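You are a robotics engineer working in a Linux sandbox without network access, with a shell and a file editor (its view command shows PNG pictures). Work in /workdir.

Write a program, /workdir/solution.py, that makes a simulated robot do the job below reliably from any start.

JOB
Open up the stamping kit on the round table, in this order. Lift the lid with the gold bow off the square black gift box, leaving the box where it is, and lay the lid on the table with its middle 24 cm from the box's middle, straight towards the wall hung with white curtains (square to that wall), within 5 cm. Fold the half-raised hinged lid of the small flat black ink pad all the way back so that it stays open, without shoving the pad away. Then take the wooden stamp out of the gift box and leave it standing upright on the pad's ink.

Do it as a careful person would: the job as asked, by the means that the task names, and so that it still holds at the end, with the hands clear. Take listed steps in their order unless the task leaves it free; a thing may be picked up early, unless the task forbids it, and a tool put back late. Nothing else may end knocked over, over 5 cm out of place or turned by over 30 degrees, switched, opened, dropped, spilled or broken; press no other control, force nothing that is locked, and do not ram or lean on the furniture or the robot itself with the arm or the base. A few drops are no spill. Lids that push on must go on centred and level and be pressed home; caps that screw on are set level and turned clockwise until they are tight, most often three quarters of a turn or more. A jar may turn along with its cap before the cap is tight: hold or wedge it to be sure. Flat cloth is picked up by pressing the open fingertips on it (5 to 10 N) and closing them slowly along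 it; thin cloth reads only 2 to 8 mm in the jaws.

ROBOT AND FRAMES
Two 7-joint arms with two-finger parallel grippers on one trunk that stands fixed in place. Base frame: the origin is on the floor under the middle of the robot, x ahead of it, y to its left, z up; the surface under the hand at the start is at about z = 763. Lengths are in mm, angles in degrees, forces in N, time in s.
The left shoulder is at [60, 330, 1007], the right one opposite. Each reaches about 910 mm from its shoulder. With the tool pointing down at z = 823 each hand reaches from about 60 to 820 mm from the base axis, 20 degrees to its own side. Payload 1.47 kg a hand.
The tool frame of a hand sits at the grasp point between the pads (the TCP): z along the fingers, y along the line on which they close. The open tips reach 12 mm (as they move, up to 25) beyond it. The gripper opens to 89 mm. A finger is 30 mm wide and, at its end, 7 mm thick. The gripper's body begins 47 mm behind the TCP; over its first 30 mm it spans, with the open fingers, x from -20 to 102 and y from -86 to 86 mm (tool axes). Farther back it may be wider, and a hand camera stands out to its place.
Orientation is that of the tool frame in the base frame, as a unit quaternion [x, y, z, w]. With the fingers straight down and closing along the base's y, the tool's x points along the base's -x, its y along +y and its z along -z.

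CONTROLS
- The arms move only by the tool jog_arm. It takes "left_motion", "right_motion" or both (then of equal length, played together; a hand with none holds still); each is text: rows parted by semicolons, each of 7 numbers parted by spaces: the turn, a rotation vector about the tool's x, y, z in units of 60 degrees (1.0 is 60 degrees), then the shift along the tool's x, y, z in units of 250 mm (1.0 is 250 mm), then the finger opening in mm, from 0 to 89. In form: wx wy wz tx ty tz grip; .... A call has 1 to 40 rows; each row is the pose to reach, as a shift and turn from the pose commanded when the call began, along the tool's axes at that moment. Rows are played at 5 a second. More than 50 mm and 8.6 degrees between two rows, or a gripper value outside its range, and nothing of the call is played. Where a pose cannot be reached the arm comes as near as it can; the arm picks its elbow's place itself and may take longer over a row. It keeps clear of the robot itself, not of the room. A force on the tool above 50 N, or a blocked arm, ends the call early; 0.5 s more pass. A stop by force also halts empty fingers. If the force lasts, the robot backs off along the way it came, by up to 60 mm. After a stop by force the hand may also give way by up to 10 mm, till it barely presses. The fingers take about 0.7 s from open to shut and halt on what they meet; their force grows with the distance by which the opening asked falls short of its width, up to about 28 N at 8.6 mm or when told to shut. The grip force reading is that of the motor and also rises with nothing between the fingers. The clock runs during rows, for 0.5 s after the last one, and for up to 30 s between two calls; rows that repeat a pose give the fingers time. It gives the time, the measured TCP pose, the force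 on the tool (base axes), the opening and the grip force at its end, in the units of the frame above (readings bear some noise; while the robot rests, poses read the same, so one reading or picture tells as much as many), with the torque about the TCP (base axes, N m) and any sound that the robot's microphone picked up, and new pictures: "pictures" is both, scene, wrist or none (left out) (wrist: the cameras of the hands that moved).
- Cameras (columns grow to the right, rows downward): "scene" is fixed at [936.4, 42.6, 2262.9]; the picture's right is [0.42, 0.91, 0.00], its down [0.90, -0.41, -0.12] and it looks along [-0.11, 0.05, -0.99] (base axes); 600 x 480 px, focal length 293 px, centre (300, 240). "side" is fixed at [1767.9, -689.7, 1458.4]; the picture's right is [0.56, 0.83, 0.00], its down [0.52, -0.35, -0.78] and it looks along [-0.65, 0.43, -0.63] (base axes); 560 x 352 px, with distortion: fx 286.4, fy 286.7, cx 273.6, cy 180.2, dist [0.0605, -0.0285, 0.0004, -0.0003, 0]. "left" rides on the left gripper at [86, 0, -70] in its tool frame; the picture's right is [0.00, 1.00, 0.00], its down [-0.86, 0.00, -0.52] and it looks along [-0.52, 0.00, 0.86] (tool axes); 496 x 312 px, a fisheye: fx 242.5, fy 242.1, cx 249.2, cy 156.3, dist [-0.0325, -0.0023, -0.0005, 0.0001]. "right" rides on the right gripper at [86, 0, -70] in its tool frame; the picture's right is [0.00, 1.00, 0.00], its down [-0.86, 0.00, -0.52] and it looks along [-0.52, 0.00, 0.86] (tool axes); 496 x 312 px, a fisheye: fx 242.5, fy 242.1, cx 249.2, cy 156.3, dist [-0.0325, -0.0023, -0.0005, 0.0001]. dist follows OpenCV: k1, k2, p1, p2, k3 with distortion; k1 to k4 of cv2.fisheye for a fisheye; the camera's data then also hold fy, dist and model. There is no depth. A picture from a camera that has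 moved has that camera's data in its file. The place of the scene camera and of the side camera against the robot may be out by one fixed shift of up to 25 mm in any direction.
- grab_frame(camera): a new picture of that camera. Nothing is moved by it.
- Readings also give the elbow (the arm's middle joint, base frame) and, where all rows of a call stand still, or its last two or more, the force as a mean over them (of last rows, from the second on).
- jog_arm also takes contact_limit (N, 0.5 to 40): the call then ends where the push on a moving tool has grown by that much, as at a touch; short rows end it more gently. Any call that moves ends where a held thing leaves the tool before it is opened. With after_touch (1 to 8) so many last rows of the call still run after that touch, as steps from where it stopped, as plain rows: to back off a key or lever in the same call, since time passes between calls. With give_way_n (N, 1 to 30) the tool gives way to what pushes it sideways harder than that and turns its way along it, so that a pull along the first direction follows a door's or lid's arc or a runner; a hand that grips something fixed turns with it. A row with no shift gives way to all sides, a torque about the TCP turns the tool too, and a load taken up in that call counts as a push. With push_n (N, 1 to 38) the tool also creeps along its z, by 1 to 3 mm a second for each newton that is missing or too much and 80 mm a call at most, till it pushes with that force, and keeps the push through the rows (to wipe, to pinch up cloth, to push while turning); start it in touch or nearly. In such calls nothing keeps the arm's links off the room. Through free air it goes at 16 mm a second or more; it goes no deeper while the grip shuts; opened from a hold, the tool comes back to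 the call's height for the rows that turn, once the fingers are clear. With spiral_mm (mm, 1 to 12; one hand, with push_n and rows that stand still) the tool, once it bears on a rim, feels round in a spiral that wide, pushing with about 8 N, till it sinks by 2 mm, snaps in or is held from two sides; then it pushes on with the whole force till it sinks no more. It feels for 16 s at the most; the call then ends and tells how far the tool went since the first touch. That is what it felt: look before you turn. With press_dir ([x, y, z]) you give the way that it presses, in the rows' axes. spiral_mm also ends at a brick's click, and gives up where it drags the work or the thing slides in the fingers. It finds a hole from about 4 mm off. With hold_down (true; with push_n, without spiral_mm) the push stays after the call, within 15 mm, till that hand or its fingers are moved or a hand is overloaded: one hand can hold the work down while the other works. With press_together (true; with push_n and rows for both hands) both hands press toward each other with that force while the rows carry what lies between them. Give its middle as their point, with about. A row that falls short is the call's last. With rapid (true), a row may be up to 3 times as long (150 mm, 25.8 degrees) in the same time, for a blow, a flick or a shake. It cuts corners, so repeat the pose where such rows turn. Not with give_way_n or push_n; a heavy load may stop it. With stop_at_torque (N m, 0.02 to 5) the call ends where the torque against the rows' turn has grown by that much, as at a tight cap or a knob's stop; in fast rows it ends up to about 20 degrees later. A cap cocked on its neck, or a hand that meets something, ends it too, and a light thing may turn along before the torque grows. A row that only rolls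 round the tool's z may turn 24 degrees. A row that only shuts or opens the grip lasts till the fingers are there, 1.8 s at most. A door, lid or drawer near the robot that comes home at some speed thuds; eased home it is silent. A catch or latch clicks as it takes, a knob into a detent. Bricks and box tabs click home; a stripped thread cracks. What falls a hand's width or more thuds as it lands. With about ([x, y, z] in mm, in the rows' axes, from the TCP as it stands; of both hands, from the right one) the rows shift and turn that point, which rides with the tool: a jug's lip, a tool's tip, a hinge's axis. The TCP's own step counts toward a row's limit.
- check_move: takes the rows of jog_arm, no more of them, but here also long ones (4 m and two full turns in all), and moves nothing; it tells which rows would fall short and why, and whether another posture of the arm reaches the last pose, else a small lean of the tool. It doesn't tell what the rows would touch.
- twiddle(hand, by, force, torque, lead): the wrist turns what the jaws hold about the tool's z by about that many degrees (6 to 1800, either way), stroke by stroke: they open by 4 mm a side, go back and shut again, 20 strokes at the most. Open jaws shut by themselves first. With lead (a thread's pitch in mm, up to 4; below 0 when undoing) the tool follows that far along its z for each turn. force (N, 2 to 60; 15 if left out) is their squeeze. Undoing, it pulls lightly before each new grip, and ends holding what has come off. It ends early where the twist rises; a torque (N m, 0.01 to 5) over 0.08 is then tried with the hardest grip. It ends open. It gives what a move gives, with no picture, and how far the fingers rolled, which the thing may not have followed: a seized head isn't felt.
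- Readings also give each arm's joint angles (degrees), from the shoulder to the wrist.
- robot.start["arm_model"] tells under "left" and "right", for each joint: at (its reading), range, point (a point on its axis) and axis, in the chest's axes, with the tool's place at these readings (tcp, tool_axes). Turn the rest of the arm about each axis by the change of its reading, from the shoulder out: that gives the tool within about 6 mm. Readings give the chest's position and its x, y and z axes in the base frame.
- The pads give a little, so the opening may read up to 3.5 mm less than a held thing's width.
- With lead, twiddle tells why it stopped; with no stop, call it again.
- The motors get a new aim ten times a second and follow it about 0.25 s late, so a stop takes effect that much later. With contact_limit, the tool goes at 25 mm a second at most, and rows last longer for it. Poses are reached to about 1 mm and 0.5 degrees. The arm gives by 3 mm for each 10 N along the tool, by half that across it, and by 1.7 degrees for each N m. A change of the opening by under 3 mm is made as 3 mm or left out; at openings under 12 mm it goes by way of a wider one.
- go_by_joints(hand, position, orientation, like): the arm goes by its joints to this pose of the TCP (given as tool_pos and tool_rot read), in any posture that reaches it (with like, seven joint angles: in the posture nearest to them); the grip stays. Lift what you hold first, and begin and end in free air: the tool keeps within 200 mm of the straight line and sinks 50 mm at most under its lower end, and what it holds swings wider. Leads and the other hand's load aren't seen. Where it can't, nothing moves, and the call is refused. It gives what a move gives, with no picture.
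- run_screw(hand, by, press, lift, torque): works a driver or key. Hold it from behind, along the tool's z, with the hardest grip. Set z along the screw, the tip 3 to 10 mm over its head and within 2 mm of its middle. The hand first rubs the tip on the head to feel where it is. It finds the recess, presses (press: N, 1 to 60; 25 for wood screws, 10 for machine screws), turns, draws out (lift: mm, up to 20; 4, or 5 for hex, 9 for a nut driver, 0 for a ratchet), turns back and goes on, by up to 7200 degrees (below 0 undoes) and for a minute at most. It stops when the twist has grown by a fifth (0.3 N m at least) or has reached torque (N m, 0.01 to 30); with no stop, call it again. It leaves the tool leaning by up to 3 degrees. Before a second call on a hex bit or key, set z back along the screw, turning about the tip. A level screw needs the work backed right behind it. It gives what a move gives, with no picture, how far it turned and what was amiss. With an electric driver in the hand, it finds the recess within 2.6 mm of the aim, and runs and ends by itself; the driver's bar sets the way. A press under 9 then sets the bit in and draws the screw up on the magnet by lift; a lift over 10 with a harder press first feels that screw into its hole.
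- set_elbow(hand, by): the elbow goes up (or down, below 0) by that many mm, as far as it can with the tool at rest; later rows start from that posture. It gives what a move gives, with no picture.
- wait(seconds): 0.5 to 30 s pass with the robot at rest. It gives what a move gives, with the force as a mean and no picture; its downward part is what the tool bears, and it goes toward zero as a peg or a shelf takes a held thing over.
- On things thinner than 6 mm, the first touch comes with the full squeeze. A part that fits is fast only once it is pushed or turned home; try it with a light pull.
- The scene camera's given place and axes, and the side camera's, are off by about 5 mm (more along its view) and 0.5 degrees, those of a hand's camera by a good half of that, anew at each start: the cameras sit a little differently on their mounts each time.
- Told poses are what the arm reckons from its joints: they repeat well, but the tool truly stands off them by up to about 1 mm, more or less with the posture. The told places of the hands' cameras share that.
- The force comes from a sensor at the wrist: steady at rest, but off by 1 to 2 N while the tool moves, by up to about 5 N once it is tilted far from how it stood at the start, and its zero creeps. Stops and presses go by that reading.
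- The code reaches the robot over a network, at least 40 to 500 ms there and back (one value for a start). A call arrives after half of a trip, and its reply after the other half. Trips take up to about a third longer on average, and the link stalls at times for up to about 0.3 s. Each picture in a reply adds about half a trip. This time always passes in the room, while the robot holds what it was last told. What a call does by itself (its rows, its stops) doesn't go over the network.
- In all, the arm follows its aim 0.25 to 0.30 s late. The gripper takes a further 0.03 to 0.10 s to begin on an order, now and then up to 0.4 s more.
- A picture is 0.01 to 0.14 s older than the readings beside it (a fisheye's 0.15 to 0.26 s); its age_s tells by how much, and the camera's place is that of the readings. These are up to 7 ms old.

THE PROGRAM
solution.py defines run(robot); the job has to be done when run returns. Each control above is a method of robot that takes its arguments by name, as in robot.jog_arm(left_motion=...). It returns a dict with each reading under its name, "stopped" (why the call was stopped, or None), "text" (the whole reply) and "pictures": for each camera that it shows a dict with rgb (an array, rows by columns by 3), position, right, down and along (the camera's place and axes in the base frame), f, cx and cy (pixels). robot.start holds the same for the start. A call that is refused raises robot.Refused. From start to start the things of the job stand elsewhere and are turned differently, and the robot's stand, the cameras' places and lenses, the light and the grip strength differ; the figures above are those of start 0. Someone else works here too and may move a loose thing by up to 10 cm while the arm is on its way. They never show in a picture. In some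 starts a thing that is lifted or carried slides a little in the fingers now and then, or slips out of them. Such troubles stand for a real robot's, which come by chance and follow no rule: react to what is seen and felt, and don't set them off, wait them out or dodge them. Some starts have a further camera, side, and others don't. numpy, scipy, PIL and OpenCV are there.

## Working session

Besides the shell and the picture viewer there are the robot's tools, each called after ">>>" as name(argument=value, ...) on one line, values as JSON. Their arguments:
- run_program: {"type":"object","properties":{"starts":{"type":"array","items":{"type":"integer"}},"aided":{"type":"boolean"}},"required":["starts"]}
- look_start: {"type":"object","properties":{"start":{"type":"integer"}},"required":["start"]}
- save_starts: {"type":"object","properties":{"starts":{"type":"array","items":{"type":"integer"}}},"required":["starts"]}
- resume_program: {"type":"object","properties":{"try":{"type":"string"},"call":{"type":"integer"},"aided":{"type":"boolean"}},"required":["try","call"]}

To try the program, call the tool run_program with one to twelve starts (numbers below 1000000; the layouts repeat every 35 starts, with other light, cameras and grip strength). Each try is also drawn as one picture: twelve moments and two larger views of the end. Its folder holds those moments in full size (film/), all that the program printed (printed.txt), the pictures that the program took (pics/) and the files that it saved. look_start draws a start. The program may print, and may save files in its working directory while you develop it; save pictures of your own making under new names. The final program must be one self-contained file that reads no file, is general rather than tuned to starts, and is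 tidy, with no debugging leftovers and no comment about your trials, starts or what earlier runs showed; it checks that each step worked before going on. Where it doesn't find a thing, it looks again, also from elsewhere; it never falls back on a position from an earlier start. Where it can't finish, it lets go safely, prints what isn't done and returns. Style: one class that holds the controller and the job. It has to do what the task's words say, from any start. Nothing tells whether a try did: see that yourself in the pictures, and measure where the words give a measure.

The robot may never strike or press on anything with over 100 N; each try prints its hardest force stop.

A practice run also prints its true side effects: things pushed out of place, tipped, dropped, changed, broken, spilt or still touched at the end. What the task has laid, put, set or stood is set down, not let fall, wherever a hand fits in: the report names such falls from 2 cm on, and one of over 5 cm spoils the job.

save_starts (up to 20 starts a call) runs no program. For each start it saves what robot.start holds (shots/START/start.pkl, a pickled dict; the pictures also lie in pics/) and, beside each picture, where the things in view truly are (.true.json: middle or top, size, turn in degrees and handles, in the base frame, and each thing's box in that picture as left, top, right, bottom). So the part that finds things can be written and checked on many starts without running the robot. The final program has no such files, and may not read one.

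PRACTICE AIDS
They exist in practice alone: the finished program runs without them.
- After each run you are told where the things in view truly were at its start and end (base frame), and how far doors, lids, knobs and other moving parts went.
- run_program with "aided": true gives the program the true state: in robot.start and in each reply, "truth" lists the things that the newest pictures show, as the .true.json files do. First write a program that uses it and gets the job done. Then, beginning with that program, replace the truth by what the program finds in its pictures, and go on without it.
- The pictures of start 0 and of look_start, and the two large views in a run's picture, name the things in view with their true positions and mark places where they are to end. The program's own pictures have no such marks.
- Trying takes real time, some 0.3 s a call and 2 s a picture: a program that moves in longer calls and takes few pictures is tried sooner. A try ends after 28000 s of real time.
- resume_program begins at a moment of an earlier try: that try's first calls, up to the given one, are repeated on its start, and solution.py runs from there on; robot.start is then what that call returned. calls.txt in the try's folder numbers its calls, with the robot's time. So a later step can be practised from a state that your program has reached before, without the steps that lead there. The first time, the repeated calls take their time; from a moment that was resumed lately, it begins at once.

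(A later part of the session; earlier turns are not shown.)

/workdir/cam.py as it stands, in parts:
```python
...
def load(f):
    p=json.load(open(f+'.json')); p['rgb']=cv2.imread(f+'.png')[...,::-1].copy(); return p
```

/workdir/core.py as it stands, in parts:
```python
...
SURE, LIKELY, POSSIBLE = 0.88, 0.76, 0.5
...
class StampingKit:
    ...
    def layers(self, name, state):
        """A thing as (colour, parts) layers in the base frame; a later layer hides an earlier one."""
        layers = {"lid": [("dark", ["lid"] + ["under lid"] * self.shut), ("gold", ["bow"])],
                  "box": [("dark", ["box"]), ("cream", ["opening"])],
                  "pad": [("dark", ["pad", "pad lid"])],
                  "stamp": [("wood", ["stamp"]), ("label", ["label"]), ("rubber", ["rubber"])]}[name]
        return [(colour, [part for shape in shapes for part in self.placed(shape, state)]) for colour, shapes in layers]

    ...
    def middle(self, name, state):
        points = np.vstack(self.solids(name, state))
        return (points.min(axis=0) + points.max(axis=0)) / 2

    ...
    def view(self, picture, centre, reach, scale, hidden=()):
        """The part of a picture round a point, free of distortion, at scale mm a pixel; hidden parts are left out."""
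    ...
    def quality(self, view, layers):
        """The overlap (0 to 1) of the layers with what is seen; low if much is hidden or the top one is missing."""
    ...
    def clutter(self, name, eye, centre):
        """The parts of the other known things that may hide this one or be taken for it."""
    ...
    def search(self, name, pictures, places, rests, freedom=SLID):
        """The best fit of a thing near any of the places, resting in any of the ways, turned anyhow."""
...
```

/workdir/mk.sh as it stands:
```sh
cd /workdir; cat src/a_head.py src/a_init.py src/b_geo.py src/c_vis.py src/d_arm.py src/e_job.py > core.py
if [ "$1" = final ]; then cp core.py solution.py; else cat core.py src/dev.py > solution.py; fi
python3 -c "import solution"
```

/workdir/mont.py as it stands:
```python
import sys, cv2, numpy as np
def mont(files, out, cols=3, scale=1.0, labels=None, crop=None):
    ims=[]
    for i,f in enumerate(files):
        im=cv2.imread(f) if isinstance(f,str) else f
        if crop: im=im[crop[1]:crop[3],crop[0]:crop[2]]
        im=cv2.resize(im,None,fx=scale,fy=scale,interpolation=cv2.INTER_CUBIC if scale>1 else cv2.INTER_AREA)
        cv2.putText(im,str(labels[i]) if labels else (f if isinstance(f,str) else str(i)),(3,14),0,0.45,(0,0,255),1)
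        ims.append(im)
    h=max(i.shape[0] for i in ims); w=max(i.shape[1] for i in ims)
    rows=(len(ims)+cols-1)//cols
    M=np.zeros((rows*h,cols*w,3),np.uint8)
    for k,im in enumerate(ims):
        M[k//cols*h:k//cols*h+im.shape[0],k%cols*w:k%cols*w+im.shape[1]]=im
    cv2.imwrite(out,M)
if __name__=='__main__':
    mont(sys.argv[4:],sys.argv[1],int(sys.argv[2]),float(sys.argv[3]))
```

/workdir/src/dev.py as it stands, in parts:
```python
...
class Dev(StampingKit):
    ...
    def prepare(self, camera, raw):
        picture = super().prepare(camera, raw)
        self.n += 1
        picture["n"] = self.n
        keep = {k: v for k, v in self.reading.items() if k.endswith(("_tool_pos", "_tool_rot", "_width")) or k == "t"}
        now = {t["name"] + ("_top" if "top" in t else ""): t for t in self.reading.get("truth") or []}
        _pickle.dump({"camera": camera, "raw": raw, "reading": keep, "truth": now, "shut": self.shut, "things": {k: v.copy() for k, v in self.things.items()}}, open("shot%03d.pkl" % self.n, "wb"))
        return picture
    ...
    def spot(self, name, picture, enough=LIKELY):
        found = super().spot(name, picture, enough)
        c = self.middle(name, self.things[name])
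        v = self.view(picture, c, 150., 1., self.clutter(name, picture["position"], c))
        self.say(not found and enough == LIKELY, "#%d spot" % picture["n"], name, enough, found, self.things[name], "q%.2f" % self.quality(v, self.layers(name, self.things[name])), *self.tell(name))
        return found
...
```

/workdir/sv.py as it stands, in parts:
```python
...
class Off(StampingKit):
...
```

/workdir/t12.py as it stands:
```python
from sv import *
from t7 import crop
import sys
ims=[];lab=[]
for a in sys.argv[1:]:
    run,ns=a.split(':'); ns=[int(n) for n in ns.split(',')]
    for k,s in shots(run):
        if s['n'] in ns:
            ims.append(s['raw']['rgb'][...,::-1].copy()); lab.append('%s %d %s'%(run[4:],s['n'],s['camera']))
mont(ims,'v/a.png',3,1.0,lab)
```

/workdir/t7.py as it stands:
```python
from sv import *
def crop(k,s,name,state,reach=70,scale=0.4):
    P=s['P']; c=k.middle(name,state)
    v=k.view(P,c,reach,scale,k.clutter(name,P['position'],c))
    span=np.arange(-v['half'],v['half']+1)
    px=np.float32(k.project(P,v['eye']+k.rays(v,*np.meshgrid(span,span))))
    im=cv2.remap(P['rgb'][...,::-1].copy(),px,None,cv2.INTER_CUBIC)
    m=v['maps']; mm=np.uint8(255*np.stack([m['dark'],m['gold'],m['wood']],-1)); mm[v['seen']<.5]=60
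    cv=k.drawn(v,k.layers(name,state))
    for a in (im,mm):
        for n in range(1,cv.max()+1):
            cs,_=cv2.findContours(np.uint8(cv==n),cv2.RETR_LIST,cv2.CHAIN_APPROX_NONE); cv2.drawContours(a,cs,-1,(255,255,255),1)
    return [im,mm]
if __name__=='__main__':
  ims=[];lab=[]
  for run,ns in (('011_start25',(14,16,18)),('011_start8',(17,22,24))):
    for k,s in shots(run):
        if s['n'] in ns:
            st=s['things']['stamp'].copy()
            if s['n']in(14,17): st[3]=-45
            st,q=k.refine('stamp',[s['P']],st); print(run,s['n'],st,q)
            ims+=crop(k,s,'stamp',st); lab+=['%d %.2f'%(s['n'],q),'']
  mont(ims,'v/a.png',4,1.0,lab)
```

>>> run_program(starts=[55,56,57,58,59,60], aided=true)

```text
start 55: the program ran to its end; ended at 156 s after 86 calls; force stops 0; side effects: none; picture: runs/021_start55/film.png
truly, at the start (base frame, mm): box lid middle [520.0, 120.0, 860.0], turned -90.0 degrees; far round table top [1051.0, 118.0, 763.0], turned -90.0 degrees; ink pad lid middle [504.0, -60.0, 813.0], turned to 70.0 degrees (shut 0.0, open 178.0); ink pad top [483.0, -86.0, 776.0], turned -39.0 degrees; ink pad middle [483.0, -86.0, 771.0], turned -39.0 degrees; gift box middle [520.0, 120.0, 811.0], turned -90.0 degrees
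truly, at the end (base frame, mm): box lid middle [758.0, 117.0, 789.0], turned 0.0 degrees; far round table top [1051.0, 118.0, 763.0], turned -90.0 degrees; ink pad lid middle [530.0, -28.0, 766.0], turned to 178.0 degrees (shut 0.0, open 178.0); rubber stamp middle [481.0, -87.0, 815.0], turned -35.0 degrees; ink pad top [483.0, -86.0, 776.0], turned -39.0 degrees; gift box middle [519.0, 120.0, 811.0], turned -90.0 degrees
truly, parts that move: ink pad lid turns from 0 (shut) to 178 (open) degrees: 70 at the start, 70 to 178 on the way, 178 at the end; pointed stand chandelier turns from -35 (shut) to 35 (open) degrees: 0 at the start, 0 to 0 on the way, 0 at the end
[8s] SHAKE lid [-15.2  75.7  15.7]
[57s] SHAKE pad [-69.5 -15.4   9. ]
[88s] SHAKE stamp [  4.8 -15.4 -15.4]
[107s] SHAKE pad [-28.1 -60.3  20.1]
[118s] has_moved True

start 56: the program ran to its end; ended at 184 s after 103 calls; force stops 0; side effects: none; picture: runs/021_start56/film.png
truly, at the start (base frame, mm): box lid middle [520.0, 120.0, 860.0], turned -90.0 degrees; far round table top [1051.0, 118.0, 763.0], turned -90.0 degrees; ink pad lid middle [604.0, -15.0, 813.0], turned to 70.0 degrees (shut 0.0, open 178.0); ink pad top [577.0, -35.0, 776.0], turned -54.0 degrees; gift box middle [520.0, 120.0, 811.0], turned -90.0 degrees; ink pad middle [577.0, -35.0, 771.0], turned -54.0 degrees
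truly, at the end (base frame, mm): box lid middle [759.0, 119.0, 789.0], turned 1.0 degrees; far round table top [1051.0, 118.0, 763.0], turned -90.0 degrees; ink pad lid middle [638.0, 9.0, 766.0], turned to 178.0 degrees (shut 0.0, open 178.0); rubber stamp middle [578.0, -35.0, 815.0], turned -55.0 degrees; ink pad top [577.0, -35.0, 776.0], turned -54.0 degrees; gift box middle [519.0, 120.0, 811.0], turned -89.0 degrees
truly, parts that move: ink pad lid turns from 0 (shut) to 178 (open) degrees: 70 at the start, 70 to 178 on the way, 178 at the end; pointed stand chandelier turns from -35 (shut) to 35 (open) degrees: 0 at the start, 0 to 0 on the way, 0 at the end
[8s] SHAKE lid [ -3.3 -92.8  15.3]
[55s] SHAKE pad [95.6 22.2  9.5]
[84s] SHAKE stamp [ 17.4 -13.4 -11.3]
[101s] SHAKE pad [-11.2  89.1  15. ]
[128s] DO stand_stamp 2

start 57: the program ran to its end; ended at 190 s after 105 calls; force stops 0; side effects: none; picture: runs/021_start57/film.png
truly, at the start (base frame, mm): box lid middle [520.0, 120.0, 860.0], turned -90.0 degrees; far round table top [1051.0, 118.0, 763.0], turned -90.0 degrees; ink pad lid middle [599.0, -256.0, 813.0], turned to 70.0 degrees (shut 0.0, open 178.0); ink pad top [565.0, -262.0, 776.0], turned -79.0 degrees; ink pad middle [565.0, -262.0, 771.0], turned -79.0 degrees; gift box middle [520.0, 120.0, 811.0], turned -90.0 degrees
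truly, at the end (base frame, mm): box lid middle [761.0, 120.0, 789.0], turned 1.0 degrees; far round table top [1051.0, 118.0, 763.0], turned -90.0 degrees; ink pad lid middle [639.0, -249.0, 766.0], turned to 178.0 degrees (shut 0.0, open 178.0); rubber stamp middle [557.0, -263.0, 815.0], turned -79.0 degrees; ink pad top [566.0, -263.0, 776.0], turned -79.0 degrees; ink pad middle [566.0, -263.0, 771.0], turned -79.0 degrees; gift box middle [519.0, 121.0, 811.0], turned -90.0 degrees
truly, parts that move: ink pad lid turns from 0 (shut) to 178 (open) degrees: 70 at the start, 70 to 178 on the way, 178 at the end; pointed stand chandelier turns from -35 (shut) to 35 (open) degrees: 0 at the start, 0 to 0 on the way, 0 at the end
[8s] SHAKE lid [ 35.6 -51.   -5.4]
[58s] SHAKE pad [-77.5  12.8 -10.6]
[89s] SHAKE stamp [-16.9 -16.3  -8.4]
[114s] SHAKE pad [77.8 28.  -3.8]
[141s] DO stand_stamp 2

start 58: the program ran to its end; ended at 148 s after 83 calls; force stops 0; side effects: none; picture: runs/021_start58/film.png
truly, at the start (base frame, mm): box lid middle [520.0, 170.0, 860.0], turned -90.0 degrees; far round table top [1051.0, 168.0, 763.0], turned -90.0 degrees; ink pad lid middle [529.0, -65.0, 813.0], turned to 70.0 degrees (shut 0.0, open 178.0); ink pad top [505.0, -41.0, 776.0], turned -135.0 degrees; gift box middle [520.0, 170.0, 811.0], turned -90.0 degrees; ink pad middle [505.0, -41.0, 771.0], turned -135.0 degrees
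truly, at the end (base frame, mm): box lid middle [759.0, 170.0, 789.0], turned 1.0 degrees; far round table top [1051.0, 168.0, 763.0], turned -90.0 degrees; ink pad lid middle [558.0, -94.0, 766.0], turned to 178.0 degrees (shut 0.0, open 178.0); rubber stamp middle [504.0, -38.0, 815.0], turned 44.0 degrees; ink pad top [505.0, -41.0, 776.0], turned -135.0 degrees; gift box middle [520.0, 170.0, 811.0], turned -90.0 degrees
truly, parts that move: ink pad lid turns from 0 (shut) to 178 (open) degrees: 70 at the start, 70 to 178 on the way, 178 at the end; pointed stand chandelier turns from -35 (shut) to 35 (open) degrees: 0 at the start, 0 to 0 on the way, 0 at the end
[8s] SHAKE lid [-82.4 -13.3 -15.2]
[54s] SHAKE pad [ 46.9 -65.6  19.5]
[89s] SHAKE stamp [ 16.6   6.  -21.7]
[107s] SHAKE pad [  4.3  74.8 -24.7]
[117s] has_moved True

start 59: the program ran to its end; ended at 162 s after 99 calls; force stops 0; side effects: none; picture: runs/021_start59/film.png
truly, at the start (base frame, mm): box lid middle [520.0, 120.0, 860.0], turned -90.0 degrees; far round table top [1051.0, 118.0, 763.0], turned -90.0 degrees; ink pad lid middle [397.0, -18.0, 813.0], turned to 70.0 degrees (shut 0.0, open 178.0); ink pad top [431.0, -22.0, 776.0], turned 84.0 degrees; ink pad middle [431.0, -22.0, 771.0], turned 84.0 degrees; gift box middle [520.0, 120.0, 811.0], turned -90.0 degrees
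truly, at the end (base frame, mm): box lid middle [759.0, 119.0, 789.0], turned 1.0 degrees; far round table top [1051.0, 118.0, 763.0], turned -90.0 degrees; ink pad lid middle [357.0, -14.0, 766.0], turned to 178.0 degrees (shut 0.0, open 178.0); rubber stamp middle [431.0, -21.0, 815.0], turned -97.0 degrees; ink pad top [431.0, -23.0, 776.0], turned 84.0 degrees; gift box middle [520.0, 120.0, 811.0], turned -90.0 degrees
truly, parts that move: ink pad lid turns from 0 (shut) to 178 (open) degrees: 70 at the start, 70 to 178 on the way, 178 at the end; pointed stand chandelier turns from -35 (shut) to 35 (open) degrees: 0 at the start, 0 to 0 on the way, 0 at the end
[8s] SHAKE lid [ 92.4  21.5 -24.1]
[34s] stopped: stopped in row 20 (left hand): the held thing left the tool; the comma [([718.8, 118.0, 908.7], 0.0)]
[34s] TROUBLE the lid slipped out of the fingers
Setback: the lid slipped out of the fingers.
[34s] DO lay_lid 2
[34s] SURVEY lid
[44s] #12 EXAMINE lid True [720.4 129.3 791.   71.    0.    0.    0. ] truth [719.0, 129.0, 789.0] -19.0 0 
[82s] SHAKE pad [ 65.5 -42.3  -4.6]
[109s] SHAKE stamp [-24.7   2.7  -7.8]
[125s] SHAKE pad [72.4 37.1  9.7]
[132s] has_moved True

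start 60: the program ran to its end; ended at 186 s after 86 calls; force stops 0; side effects: none; picture: runs/021_start60/film.png
truly, at the start (base frame, mm): box lid middle [520.0, 120.0, 860.0], turned -90.0 degrees; far round table top [1051.0, 118.0, 763.0], turned -90.0 degrees; ink pad lid middle [431.0, -63.0, 813.0], turned to 70.0 degrees (shut 0.0, open 178.0); ink pad top [451.0, -90.0, 776.0], turned 36.0 degrees; ink pad middle [451.0, -90.0, 771.0], turned 36.0 degrees; gift box middle [520.0, 120.0, 811.0], turned -90.0 degrees
truly, at the end (base frame, mm): box lid middle [758.0, 119.0, 789.0], turned 1.0 degrees; far round table top [1051.0, 118.0, 763.0], turned -90.0 degrees; ink pad lid middle [407.0, -29.0, 766.0], turned to 178.0 degrees (shut 0.0, open 178.0); rubber stamp middle [451.0, -91.0, 815.0], turned 35.0 degrees; ink pad top [451.0, -90.0, 776.0], turned 36.0 degrees; gift box middle [520.0, 120.0, 811.0], turned -90.0 degrees; ink pad middle [451.0, -90.0, 771.0], turned 36.0 degrees
truly, parts that move: ink pad lid turns from 0 (shut) to 178 (open) degrees: 70 at the start, 70 to 178 on the way, 178 at the end; pointed stand chandelier turns from -35 (shut) to 35 (open) degrees: 0 at the start, 0 to 0 on the way, 0 at the end
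[9s] SHAKE lid [93.9 14.7 13. ]
[66s] SHAKE pad [ -3.7 -94.2 -15.3]
[104s] SHAKE stamp [21.4  0.9 23. ]
[127s] SHAKE pad [-61.7 -51.8  -0.2]
[139s] has_moved True
```

```bash
cd /workdir && for s in 55 56 57 58 59 60; do grep -B1 "has_moved" runs/021_start$s/log.txt | grep spot | cut -c1-150 | sed "s/^/$s /"; done; echo nominal; cat runs/01[2-7]_start*/log.txt | grep -B1 "set down to" | grep "spot pad" | grep -o "q[01]\.[0-9]*" | sort | uniq -c | tr '\n' ' '
n56=$(grep -B1 has_moved runs/021_start56/log.txt | grep -o '#[0-9]*' | head -1 | tr -d '#'); n57=$(grep -B1 has_moved runs/021_start57/log.txt | grep -o '#[0-9]*' | head -1| tr -d '#'); n55=$(grep -B1 has_moved runs/021_start55/log.txt | grep -o '#[0-9]*' | head -1| tr -d '#'); python3 t12.py 021_start56:$n56 021_start57:$n57 021_start55:$n55
```

```text
55 [118s] #23 spot pad 0.88 True [482.5 -88.6 763.   50.6   0.    0.  178. ] q0.97 truth [483.0, -86.0, 771.0] -39.0 0 178.0
55 [121s] #24 spot pad 0.88 True [483.8 -86.1 763.   50.7   0.    0.  178. ] q0.98 truth [483.0, -86.0, 771.0] -39.0 0 178.0
56 [110s] #23 spot pad 0.88 False [565.2  51.7 763.   51.5   0.    0.  178. ] q0.00 truth [577.0, -35.0, 771.0] -54.0 0 178.0
56 [160s] #30 spot pad 0.88 True [576.1 -36.3 763.   36.4   0.    0.  178. ] q0.97 truth [577.0, -35.0, 771.0] -54.0 0 178.0
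57 [127s] #23 spot pad 0.88 False [ 643.5 -234.1  763.     7.2    0.     0.   178. ] q0.20 truth [566.0, -262.0, 771.0] -79.0 0 178.0
57 [160s] #28 spot pad 0.88 True [ 564.4 -263.4  763.    10.8    0.     0.   178. ] q0.98 truth [566.0, -263.0, 771.0] -79.0 0 178.0
58 [117s] #23 spot pad 0.88 True [503.2 -37.  763.  315.7   0.    0.  178. ] q0.98 truth [505.0, -41.0, 771.0] -135.0 0 178.0
58 [121s] #24 spot pad 0.88 True [504.4 -39.2 763.  315.2   0.    0.  178. ] q0.94 truth [505.0, -41.0, 771.0] -135.0 0 178.0
59 [132s] #28 spot pad 0.88 True [431.2 -23.2 763.  173.6   0.    0.  178. ] q0.93 truth [431.0, -22.0, 771.0] 84.0 0 178.0
59 [138s] #29 spot pad 0.88 True [430.8 -23.7 763.  173.8   0.    0.  178. ] q0.96 truth [431.0, -22.0, 771.0] 84.0 0 178.0
60 [139s] #23 spot pad 0.88 True [450.9 -90.3 763.  124.9   0.    0.  178. ] q0.99 truth [451.0, -90.0, 771.0] 36.0 0 178.0
60 [144s] #24 spot pad 0.88 True [450.6 -89.5 763.  125.2   0.    0.  178. ] q0.98 truth [451.0, -90.0, 771.0] 36.0 0 178.0
nominal
      6 q0.00       1 q0.21       1 q0.32       1 q0.36       1 q0.64       2 q0.65       1 q0.68       1 q0.69       2 q0.70       1 q0.72       1 q0.73       2 q0.75       1 q0.86       2 q0.89       3 q0.90       1 q0.92       3 q0.93       1 q0.94       5 q0.95       1 q0.98       7 q0.99       2 q1.00 
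```

View /workdir/v/a.png

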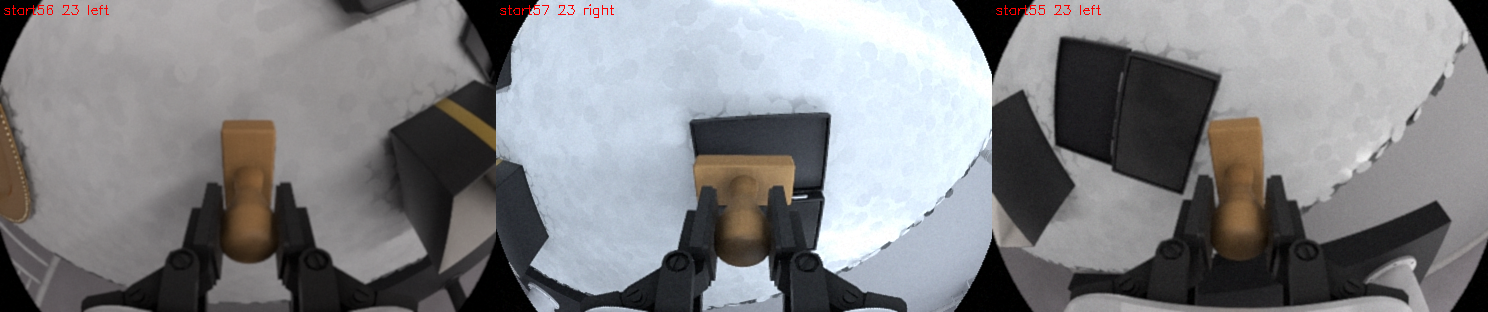

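```bash
cd /workdir && cat > t21.py <<'E'
from sv import *
import re
rng=np.random.default_rng(1)
for d in sorted(glob.glob('runs/01[2-7]_start*')+glob.glob('runs/021_start57')):
    L=open(d+'/log.txt').read().split('\n'); ns=[]
    for a,b in zip(L,L[1:]):
        m=re.search(r'#(\d+) spot pad 0.88 False',a)
        if m and ('set down' in b or 'has_moved' in b): ns.append(int(m.group(1)))
    for n in ns:
        s=pickle.load(open(f'{d}/shot{n:03d}.pkl','rb')); k=Off(); k.reading=s['reading']; k.things=s['things']; k.shut=False
        P=k.prepare(s['camera'],s['raw']); known=k.things['pad'].copy()
        # the dump was taken before the fit, with the load's state up to date
        c=k.middle('pad',known); q0=k.quality(k.view(P,c,150.,1.2,k.clutter('pad',P['position'],c)),k.layers('pad',known))
        ok=k.spot('pad',P,POSSIBLE); st=k.things['pad']; c=k.middle('pad',st)
        q=k.quality(k.view(P,c,150.,1.2,k.clutter('pad',P['position'],c)),k.layers('pad',st))
        T=s['truth'].get('ink pad',{}).get('centre')
        print(d[5:],n,'q0 %.2f'%q0,ok,'q %.2f'%q,'shift',(st-known)[[0,1,3]],'err',None if T is None else st[:2]-T[:2])
E
python3 t21.py
```

```text
012_start19 17 q0 0.67 True q 0.72 shift [-171.9  200.4 -234.3] err [-171.4  201.3]
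012_start27 17 q0 0.64 True q 0.69 shift [-2.5  1.2 -0. ] err [-1.4  1.3]
013_start28 24 q0 0.69 True q 0.67 shift [-1.8 -0.2 -0.3] err [-0.7  1.2]
014_start32 23 q0 0.00 False q 0.00 shift [0. 0. 0.] err None
014_start34 36 q0 0.84 True q 0.84 shift [ 0.2  5.  -0.5] err [-3.1  6.6]
014_start35 36 q0 0.00 False q 0.00 shift [0. 0. 0.] err [5.1 0.3]
014_start38 23 q0 0.82 True q 0.82 shift [-0.8  0.7  0.3] err [ 0.8 -1.2]
014_start39 23 q0 0.68 True q 0.74 shift [-0.9 -6.3  0.5] err [-3.6  1.1]
015_start42 22 q0 0.69 True q 0.69 shift [ 0.4 -1.  -0.3] err [2.1 0.2]
015_start45 23 q0 0.73 True q 0.81 shift [  3.6 -19.6  89.7] err [  6.  -19.1]
015_start47 22 q0 0.68 True q 0.68 shift [-0.8  1.6 -0.4] err [0.2 1.9]
016_start42 27 q0 0.68 True q 0.67 shift [-0.2 -1.5 -0.7] err [2.2 0.2]
016_start44 33 q0 0.62 True q 0.62 shift [-1.6 -0.6 -0.1] err [-1.3 -0.9]
016_start45 28 q0 0.72 True q 0.79 shift [  2.  -20.5  89.5] err [  4.3 -19.8]
017_start35 28 q0 0.00 False q 0.00 shift [0. 0. 0.] err [ 1.6 -1.2]
017_start49 34 q0 0.00 False q 0.00 shift [0. 0. 0.] err [ 1.7 -0.9]
017_start49 46 q0 0.37 True q 0.69 shift [-23.7 -11.6  91. ] err [-22.7 -12.3]
017_start50 28 q0 0.00 False q 0.00 shift [0. 0. 0.] err None
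017_start51 28 q0 0.38 False q 0.38 shift [0. 0. 0.] err None
017_start52 38 q0 0.00 False q 0.00 shift [0. 0. 0.] err [-0.7  1.4]
017_start52 43 q0 0.23 True q 0.53 shift [  7.6 -19.3 -77.4] err [  6.1 -15.2]
021_start57 23 q0 0.19 True q 0.63 shift [-79.7 -27.3   4.1] err [-2.3  0.6]
```

```bash
cd /workdir && cp src/dev_plain.py src/dev.py && sh mk.sh final && cmp solution.py final_v2.py && cmp solution.py runs/020_start135/solution.py && echo identical; grep -nE "open\(|pickle|truth|json|TEST|^class |^def |^import|^from|print\(" solution.py
```

```text
identical
6:import itertools
8:import cv2
9:import numpy as np
10:from scipy.optimize import minimize
11:from scipy.spatial.transform import Rotation
48:class StampingKit:
1003:    def pad_open(self):
1098:                print("Setback: %s." % trouble)
1120:                print("Not done: %s (%s)." % (title, trouble))
1123:def run(robot):
```

>>> run_program(starts=[2031,5174,9006,14443,27810,40519,73352,118864,260427,481195,702738,953061])

```text
start 2031: the program ran to its end; ended at 128 s after 71 calls; force stops 0; side effects: none; picture: runs/022_start2031/film.png
truly, at the start (base frame, mm): box lid middle [570.0, 120.0, 860.0], turned -90.0 degrees; far round table top [1101.0, 118.0, 763.0], turned -90.0 degrees; ink pad lid middle [575.0, -106.0, 813.0], turned to 70.0 degrees (shut 0.0, open 178.0); ink pad top [609.0, -102.0, 776.0], turned 96.0 degrees; ink pad middle [609.0, -102.0, 771.0], turned 96.0 degrees; gift box middle [570.0, 120.0, 811.0], turned -90.0 degrees
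truly, at the end (base frame, mm): box lid middle [809.0, 119.0, 789.0], turned 1.0 degrees; far round table top [1101.0, 118.0, 763.0], turned -90.0 degrees; ink pad lid middle [534.0, -110.0, 766.0], turned to 178.0 degrees (shut 0.0, open 178.0); rubber stamp middle [606.0, -108.0, 815.0], turned -91.0 degrees; ink pad top [608.0, -102.0, 776.0], turned 96.0 degrees; gift box middle [568.0, 121.0, 811.0], turned -90.0 degrees
truly, parts that move: ink pad lid turns from 0 (shut) to 178 (open) degrees: 70 at the start, 70 to 178 on the way, 178 at the end; pointed stand chandelier turns from -35 (shut) to 35 (open) degrees: 0 at the start, 0 to 0 on the way, 0 at the end

start 5174: the program ran to its end; ended at 143 s after 71 calls; force stops 0; side effects: none; picture: runs/022_start5174/film.png
truly, at the start (base frame, mm): box lid middle [520.0, 170.0, 860.0], turned -90.0 degrees; far round table top [1051.0, 168.0, 763.0], turned -90.0 degrees; ink pad lid middle [569.0, -99.0, 813.0], turned to 70.0 degrees (shut 0.0, open 178.0); ink pad top [539.0, -115.0, 776.0], turned -62.0 degrees; ink pad middle [539.0, -115.0, 771.0], turned -62.0 degrees; gift box middle [520.0, 170.0, 811.0], turned -90.0 degrees
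truly, at the end (base frame, mm): box lid middle [760.0, 169.0, 789.0], turned 1.0 degrees; far round table top [1051.0, 168.0, 763.0], turned -90.0 degrees; ink pad lid middle [606.0, -79.0, 766.0], turned to 178.0 degrees (shut 0.0, open 178.0); rubber stamp middle [539.0, -114.0, 815.0], turned -63.0 degrees; ink pad top [540.0, -115.0, 776.0], turned -62.0 degrees; gift box middle [519.0, 170.0, 811.0], turned -90.0 degrees
truly, parts that move: ink pad lid turns from 0 (shut) to 178 (open) degrees: 70 at the start, 70 to 178 on the way, 178 at the end; pointed stand chandelier turns from -35 (shut) to 35 (open) degrees: 0 at the start, 0 to 0 on the way, 0 at the end

start 9006: the program ran to its end; ended at 158 s after 71 calls; force stops 0; side effects: none; picture: runs/022_start9006/film.png
truly, at the start (base frame, mm): box lid middle [520.0, 170.0, 860.0], turned -90.0 degrees; far round table top [1051.0, 168.0, 763.0], turned -90.0 degrees; ink pad lid middle [599.0, -114.0, 813.0], turned to 70.0 degrees (shut 0.0, open 178.0); ink pad top [600.0, -148.0, 776.0], turned 1.0 degrees; gift box middle [520.0, 170.0, 811.0], turned -90.0 degrees; ink pad middle [600.0, -148.0, 771.0], turned 1.0 degrees
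truly, at the end (base frame, mm): box lid middle [758.0, 167.0, 789.0], turned 1.0 degrees; far round table top [1051.0, 168.0, 763.0], turned -90.0 degrees; ink pad lid middle [598.0, -73.0, 766.0], turned to 178.0 degrees (shut 0.0, open 178.0); rubber stamp middle [602.0, -147.0, 815.0], turned 1.0 degrees; ink pad top [600.0, -148.0, 776.0], turned 1.0 degrees; gift box middle [520.0, 170.0, 811.0], turned -90.0 degrees
truly, parts that move: ink pad lid turns from 0 (shut) to 178 (open) degrees: 70 at the start, 70 to 178 on the way, 178 at the end; pointed stand chandelier turns from -35 (shut) to 35 (open) degrees: 0 at the start, 0 to 0 on the way, 0 at the end

start 14443: the program ran to its end; ended at 115 s after 66 calls; force stops 0; side effects: none; picture: runs/022_start14443/film.png
truly, at the start (base frame, mm): box lid middle [520.0, 170.0, 860.0], turned -90.0 degrees; far round table top [1051.0, 168.0, 763.0], turned -90.0 degrees; ink pad lid middle [529.0, -65.0, 813.0], turned to 70.0 degrees (shut 0.0, open 178.0); ink pad top [505.0, -41.0, 776.0], turned -135.0 degrees; gift box middle [520.0, 170.0, 811.0], turned -90.0 degrees; ink pad middle [505.0, -41.0, 771.0], turned -135.0 degrees
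truly, at the end (base frame, mm): box lid middle [759.0, 169.0, 789.0], turned 1.0 degrees; far round table top [1051.0, 168.0, 763.0], turned -90.0 degrees; ink pad lid middle [557.0, -94.0, 766.0], turned to 178.0 degrees (shut 0.0, open 178.0); rubber stamp middle [506.0, -41.0, 815.0], turned 45.0 degrees; ink pad top [505.0, -41.0, 776.0], turned -135.0 degrees; gift box middle [520.0, 170.0, 811.0], turned -90.0 degrees
truly, parts that move: ink pad lid turns from 0 (shut) to 178 (open) degrees: 70 at the start, 70 to 178 on the way, 178 at the end; pointed stand chandelier turns from -35 (shut) to 35 (open) degrees: 0 at the start, 0 to 0 on the way, 0 at the end

start 27810: the program ran to its end; ended at 121 s after 71 calls; force stops 0; side effects: none; picture: runs/022_start27810/film.png
truly, at the start (base frame, mm): box lid middle [520.0, 120.0, 860.0], turned -90.0 degrees; far round table top [1051.0, 118.0, 763.0], turned -90.0 degrees; ink pad lid middle [504.0, -60.0, 813.0], turned to 70.0 degrees (shut 0.0, open 178.0); ink pad top [483.0, -86.0, 776.0], turned -39.0 degrees; ink pad middle [483.0, -86.0, 771.0], turned -39.0 degrees; gift box middle [520.0, 120.0, 811.0], turned -90.0 degrees
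truly, at the end (base frame, mm): box lid middle [756.0, 120.0, 789.0], turned 1.0 degrees; far round table top [1051.0, 118.0, 763.0], turned -90.0 degrees; ink pad lid middle [530.0, -28.0, 766.0], turned to 178.0 degrees (shut 0.0, open 178.0); rubber stamp middle [486.0, -86.0, 815.0], turned -39.0 degrees; ink pad top [483.0, -86.0, 776.0], turned -39.0 degrees; gift box middle [520.0, 120.0, 811.0], turned -90.0 degrees
truly, parts that move: ink pad lid turns from 0 (shut) to 178 (open) degrees: 70 at the start, 70 to 178 on the way, 178 at the end; pointed stand chandelier turns from -35 (shut) to 35 (open) degrees: 0 at the start, 0 to 0 on the way, 0 at the end

start 40519: the program ran to its end; ended at 116 s after 66 calls; force stops 0; side effects: none; picture: runs/022_start40519/film.png
truly, at the start (base frame, mm): box lid middle [520.0, 120.0, 860.0], turned -90.0 degrees; far round table top [1051.0, 118.0, 763.0], turned -90.0 degrees; ink pad lid middle [397.0, -18.0, 813.0], turned to 70.0 degrees (shut 0.0, open 178.0); ink pad top [431.0, -22.0, 776.0], turned 84.0 degrees; ink pad middle [431.0, -22.0, 771.0], turned 84.0 degrees; gift box middle [520.0, 120.0, 811.0], turned -90.0 degrees
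truly, at the end (base frame, mm): box lid middle [760.0, 118.0, 789.0], turned 1.0 degrees; far round table top [1051.0, 118.0, 763.0], turned -90.0 degrees; ink pad lid middle [356.0, -14.0, 766.0], turned to 178.0 degrees (shut 0.0, open 178.0); rubber stamp middle [441.0, -24.0, 815.0], turned -102.0 degrees; ink pad top [431.0, -23.0, 776.0], turned 84.0 degrees; gift box middle [520.0, 120.0, 811.0], turned -89.0 degrees
truly, parts that move: ink pad lid turns from 0 (shut) to 178 (open) degrees: 70 at the start, 70 to 178 on the way, 178 at the end; pointed stand chandelier turns from -35 (shut) to 35 (open) degrees: 0 at the start, 0 to 0 on the way, 0 at the end

start 73352: the program ran to its end; ended at 149 s after 71 calls; force stops 0; side effects: none; picture: runs/022_start73352/film.png
truly, at the start (base frame, mm): box lid middle [520.0, 120.0, 860.0], turned -90.0 degrees; far round table top [1051.0, 118.0, 763.0], turned -90.0 degrees; ink pad lid middle [610.0, -199.0, 813.0], turned to 70.0 degrees (shut 0.0, open 178.0); ink pad top [605.0, -165.0, 776.0], turned -172.0 degrees; gift box middle [520.0, 120.0, 811.0], turned -90.0 degrees; ink pad middle [605.0, -165.0, 771.0], turned -172.0 degrees
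truly, at the end (base frame, mm): box lid middle [760.0, 119.0, 789.0], turned 1.0 degrees; far round table top [1051.0, 118.0, 763.0], turned -90.0 degrees; ink pad lid middle [615.0, -239.0, 766.0], turned to 178.0 degrees (shut 0.0, open 178.0); rubber stamp middle [606.0, -164.0, 815.0], turned 7.0 degrees; ink pad top [605.0, -165.0, 776.0], turned -172.0 degrees; gift box middle [520.0, 120.0, 811.0], turned -90.0 degrees
truly, parts that move: ink pad lid turns from 0 (shut) to 178 (open) degrees: 70 at the start, 70 to 178 on the way, 178 at the end; pointed stand chandelier turns from -35 (shut) to 35 (open) degrees: 0 at the start, 0 to 0 on the way, 0 at the end

start 118864: the program ran to its end; ended at 142 s after 72 calls; force stops 0; side effects: none; picture: runs/022_start118864/film.png
truly, at the start (base frame, mm): box lid middle [570.0, 120.0, 860.0], turned -90.0 degrees; far round table top [1101.0, 118.0, 763.0], turned -90.0 degrees; ink pad lid middle [621.0, -280.0, 813.0], turned to 70.0 degrees (shut 0.0, open 178.0); ink pad top [655.0, -284.0, 776.0], turned 84.0 degrees; ink pad middle [655.0, -284.0, 771.0], turned 84.0 degrees
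truly, at the end (base frame, mm): box lid middle [809.0, 117.0, 789.0], turned 1.0 degrees; far round table top [1101.0, 118.0, 763.0], turned -90.0 degrees; ink pad lid middle [580.0, -276.0, 766.0], turned to 178.0 degrees (shut 0.0, open 178.0); rubber stamp middle [655.0, -283.0, 815.0], turned -96.0 degrees; ink pad top [655.0, -284.0, 776.0], turned 84.0 degrees; ink pad middle [655.0, -284.0, 771.0], turned 84.0 degrees; gift box middle [570.0, 120.0, 811.0], turned -90.0 degrees
truly, parts that move: ink pad lid turns from 0 (shut) to 178 (open) degrees: 70 at the start, 70 to 178 on the way, 178 at the end; pointed stand chandelier turns from -35 (shut) to 35 (open) degrees: 0 at the start, 0 to 0 on the way, 0 at the end

start 260427: the program ran to its end; ended at 145 s after 71 calls; force stops 0; side effects: none; picture: runs/022_start260427/film.png
truly, at the start (base frame, mm): box lid middle [520.0, 120.0, 860.0], turned -90.0 degrees; far round table top [1051.0, 118.0, 763.0], turned -90.0 degrees; ink pad lid middle [610.0, -199.0, 813.0], turned to 70.0 degrees (shut 0.0, open 178.0); ink pad top [605.0, -165.0, 776.0], turned -172.0 degrees; gift box middle [520.0, 120.0, 811.0], turned -90.0 degrees; ink pad middle [605.0, -165.0, 771.0], turned -172.0 degrees
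truly, at the end (base frame, mm): box lid middle [760.0, 121.0, 789.0], turned 1.0 degrees; far round table top [1051.0, 118.0, 763.0], turned -90.0 degrees; ink pad lid middle [615.0, -240.0, 766.0], turned to 178.0 degrees (shut 0.0, open 178.0); rubber stamp middle [606.0, -165.0, 815.0], turned 7.0 degrees; ink pad top [605.0, -166.0, 776.0], turned -172.0 degrees; gift box middle [520.0, 120.0, 811.0], turned -90.0 degrees
truly, parts that move: ink pad lid turns from 0 (shut) to 178 (open) degrees: 70 at the start, 70 to 178 on the way, 178 at the end; pointed stand chandelier turns from -35 (shut) to 35 (open) degrees: 0 at the start, 0 to 0 on the way, 0 at the end

start 481195: the program ran to its end; ended at 123 s after 67 calls; force stops 0; side effects: none; picture: runs/022_start481195/film.png
truly, at the start (base frame, mm): box lid middle [570.0, 70.0, 860.0], turned -90.0 degrees; far round table top [1101.0, 68.0, 763.0], turned -90.0 degrees; ink pad lid middle [681.0, -178.0, 813.0], turned to 70.0 degrees (shut 0.0, open 178.0); ink pad top [692.0, -210.0, 776.0], turned 19.0 degrees; gift box middle [570.0, 70.0, 811.0], turned -90.0 degrees; ink pad middle [692.0, -210.0, 771.0], turned 19.0 degrees
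truly, at the end (base frame, mm): box lid middle [810.0, 69.0, 789.0], turned 1.0 degrees; far round table top [1101.0, 68.0, 763.0], turned -90.0 degrees; ink pad lid middle [668.0, -139.0, 766.0], turned to 178.0 degrees (shut 0.0, open 178.0); rubber stamp middle [693.0, -210.0, 815.0], turned -158.0 degrees; ink pad top [692.0, -210.0, 776.0], turned 19.0 degrees
truly, parts that move: ink pad lid turns from 0 (shut) to 178 (open) degrees: 70 at the start, 70 to 178 on the way, 178 at the end; pointed stand chandelier turns from -35 (shut) to 35 (open) degrees: 0 at the start, 0 to 0 on the way, 0 at the end

start 702738: the program ran to its end; ended at 154 s after 82 calls; force stops 0; side effects: none; picture: runs/022_start702738/film.png
truly, at the start (base frame, mm): box lid middle [520.0, 120.0, 860.0], turned -90.0 degrees; far round table top [1051.0, 118.0, 763.0], turned -90.0 degrees; ink pad lid middle [646.0, 3.0, 813.0], turned to 70.0 degrees (shut 0.0, open 178.0); ink pad top [658.0, -29.0, 776.0], turned 20.0 degrees; gift box middle [520.0, 120.0, 811.0], turned -90.0 degrees; ink pad middle [658.0, -29.0, 771.0], turned 20.0 degrees
truly, at the end (base frame, mm): box lid middle [768.0, 138.0, 789.0], turned 1.0 degrees; far round table top [1051.0, 118.0, 763.0], turned -90.0 degrees; ink pad lid middle [631.0, 36.0, 766.0], turned to 178.0 degrees (shut 0.0, open 178.0); rubber stamp middle [663.0, -36.0, 815.0], turned 22.0 degrees; ink pad top [660.0, -33.0, 776.0], turned 23.0 degrees; gift box middle [519.0, 121.0, 811.0], turned -89.0 degrees
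truly, parts that move: ink pad lid turns from 0 (shut) to 178 (open) degrees: 70 at the start, 70 to 178 on the way, 178 at the end; pointed stand chandelier turns from -35 (shut) to 35 (open) degrees: 0 at the start, 0 to 0 on the way, 0 at the end

start 953061: the program ran to its end; ended at 137 s after 71 calls; force stops 0; side effects: none; picture: runs/022_start953061/film.png
truly, at the start (base frame, mm): box lid middle [520.0, 170.0, 860.0], turned -90.0 degrees; far round table top [1051.0, 168.0, 763.0], turned -90.0 degrees; ink pad lid middle [599.0, -114.0, 813.0], turned to 70.0 degrees (shut 0.0, open 178.0); ink pad top [600.0, -148.0, 776.0], turned 1.0 degrees; gift box middle [520.0, 170.0, 811.0], turned -90.0 degrees; ink pad middle [600.0, -148.0, 771.0], turned 1.0 degrees
truly, at the end (base frame, mm): box lid middle [760.0, 169.0, 789.0], turned 1.0 degrees; far round table top [1051.0, 168.0, 763.0], turned -90.0 degrees; ink pad lid middle [598.0, -73.0, 766.0], turned to 178.0 degrees (shut 0.0, open 178.0); rubber stamp middle [602.0, -150.0, 815.0], turned 0.0 degrees; ink pad top [600.0, -148.0, 776.0], turned 1.0 degrees; gift box middle [520.0, 170.0, 811.0], turned -90.0 degrees
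truly, parts that move: ink pad lid turns from 0 (shut) to 178 (open) degrees: 70 at the start, 70 to 178 on the way, 178 at the end; pointed stand chandelier turns from -35 (shut) to 35 (open) degrees: 0 at the start, 0 to 0 on the way, 0 at the end
```

```bash
cd /workdir && python3 - <<'E'
import glob,cv2
from mont import mont
ims=[];lab=[]
for d in sorted(glob.glob('runs/022_start*')):
    f=sorted(glob.glob(d+'/pics/*.png'))[-1]; im=cv2.imread(f); h,w=im.shape[:2]
    ims.append(cv2.resize(im[20:240,w//2-130:w//2+130],None,fx=1.25,fy=1.25)); lab.append(d[14:])
mont(ims,'v/a.png',4,1.0,lab)
E
cat runs/0{19,20,22}_start*/printed.txt | sort | uniq -c; grep -l Setback runs/0{19,20,22}_start*/printed.txt; cmp solution.py runs/022_start953061/solution.py && echo same
```

```text
      5 Setback: the lid slipped out of the fingers.
runs/019_start112/printed.txt
runs/019_start120/printed.txt
runs/020_start128/printed.txt
runs/020_start133/printed.txt
same
```

View /workdir/v/a.png

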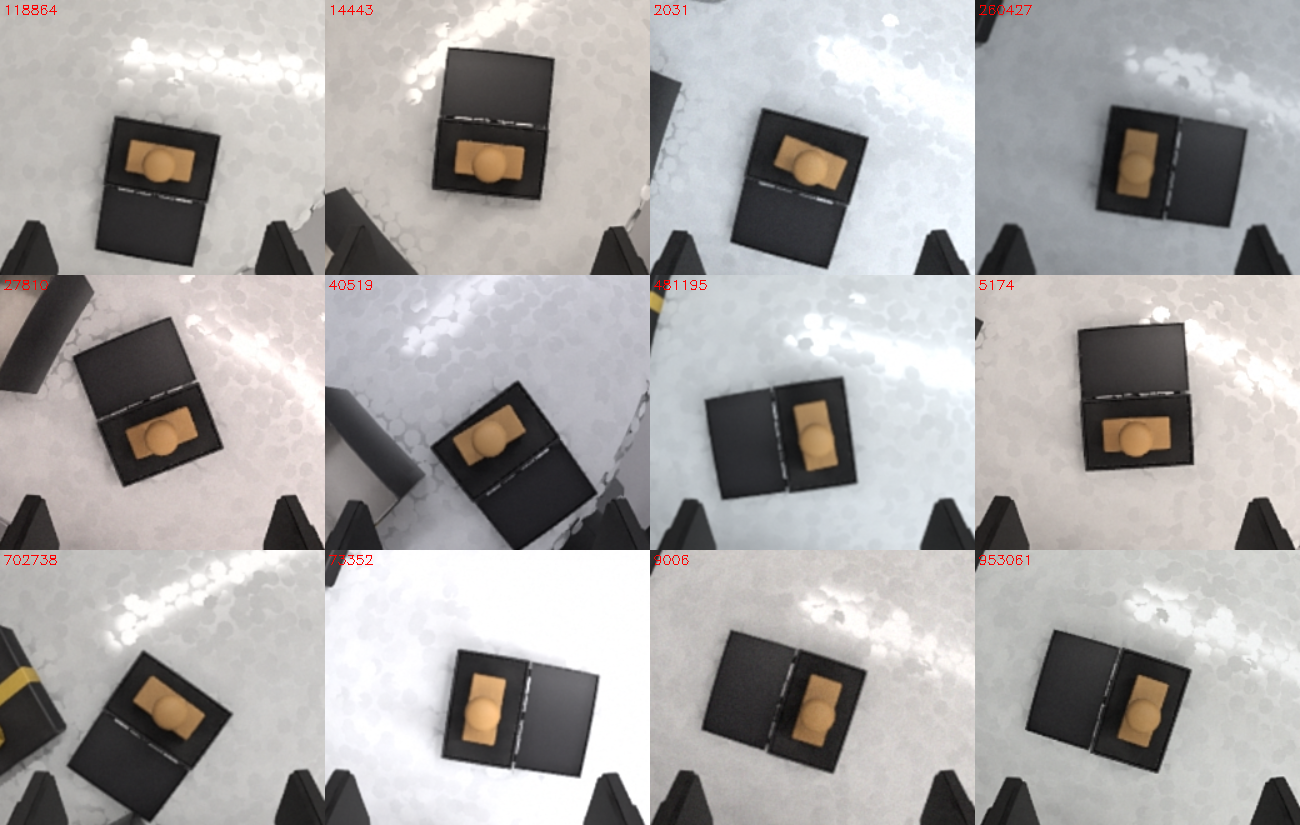

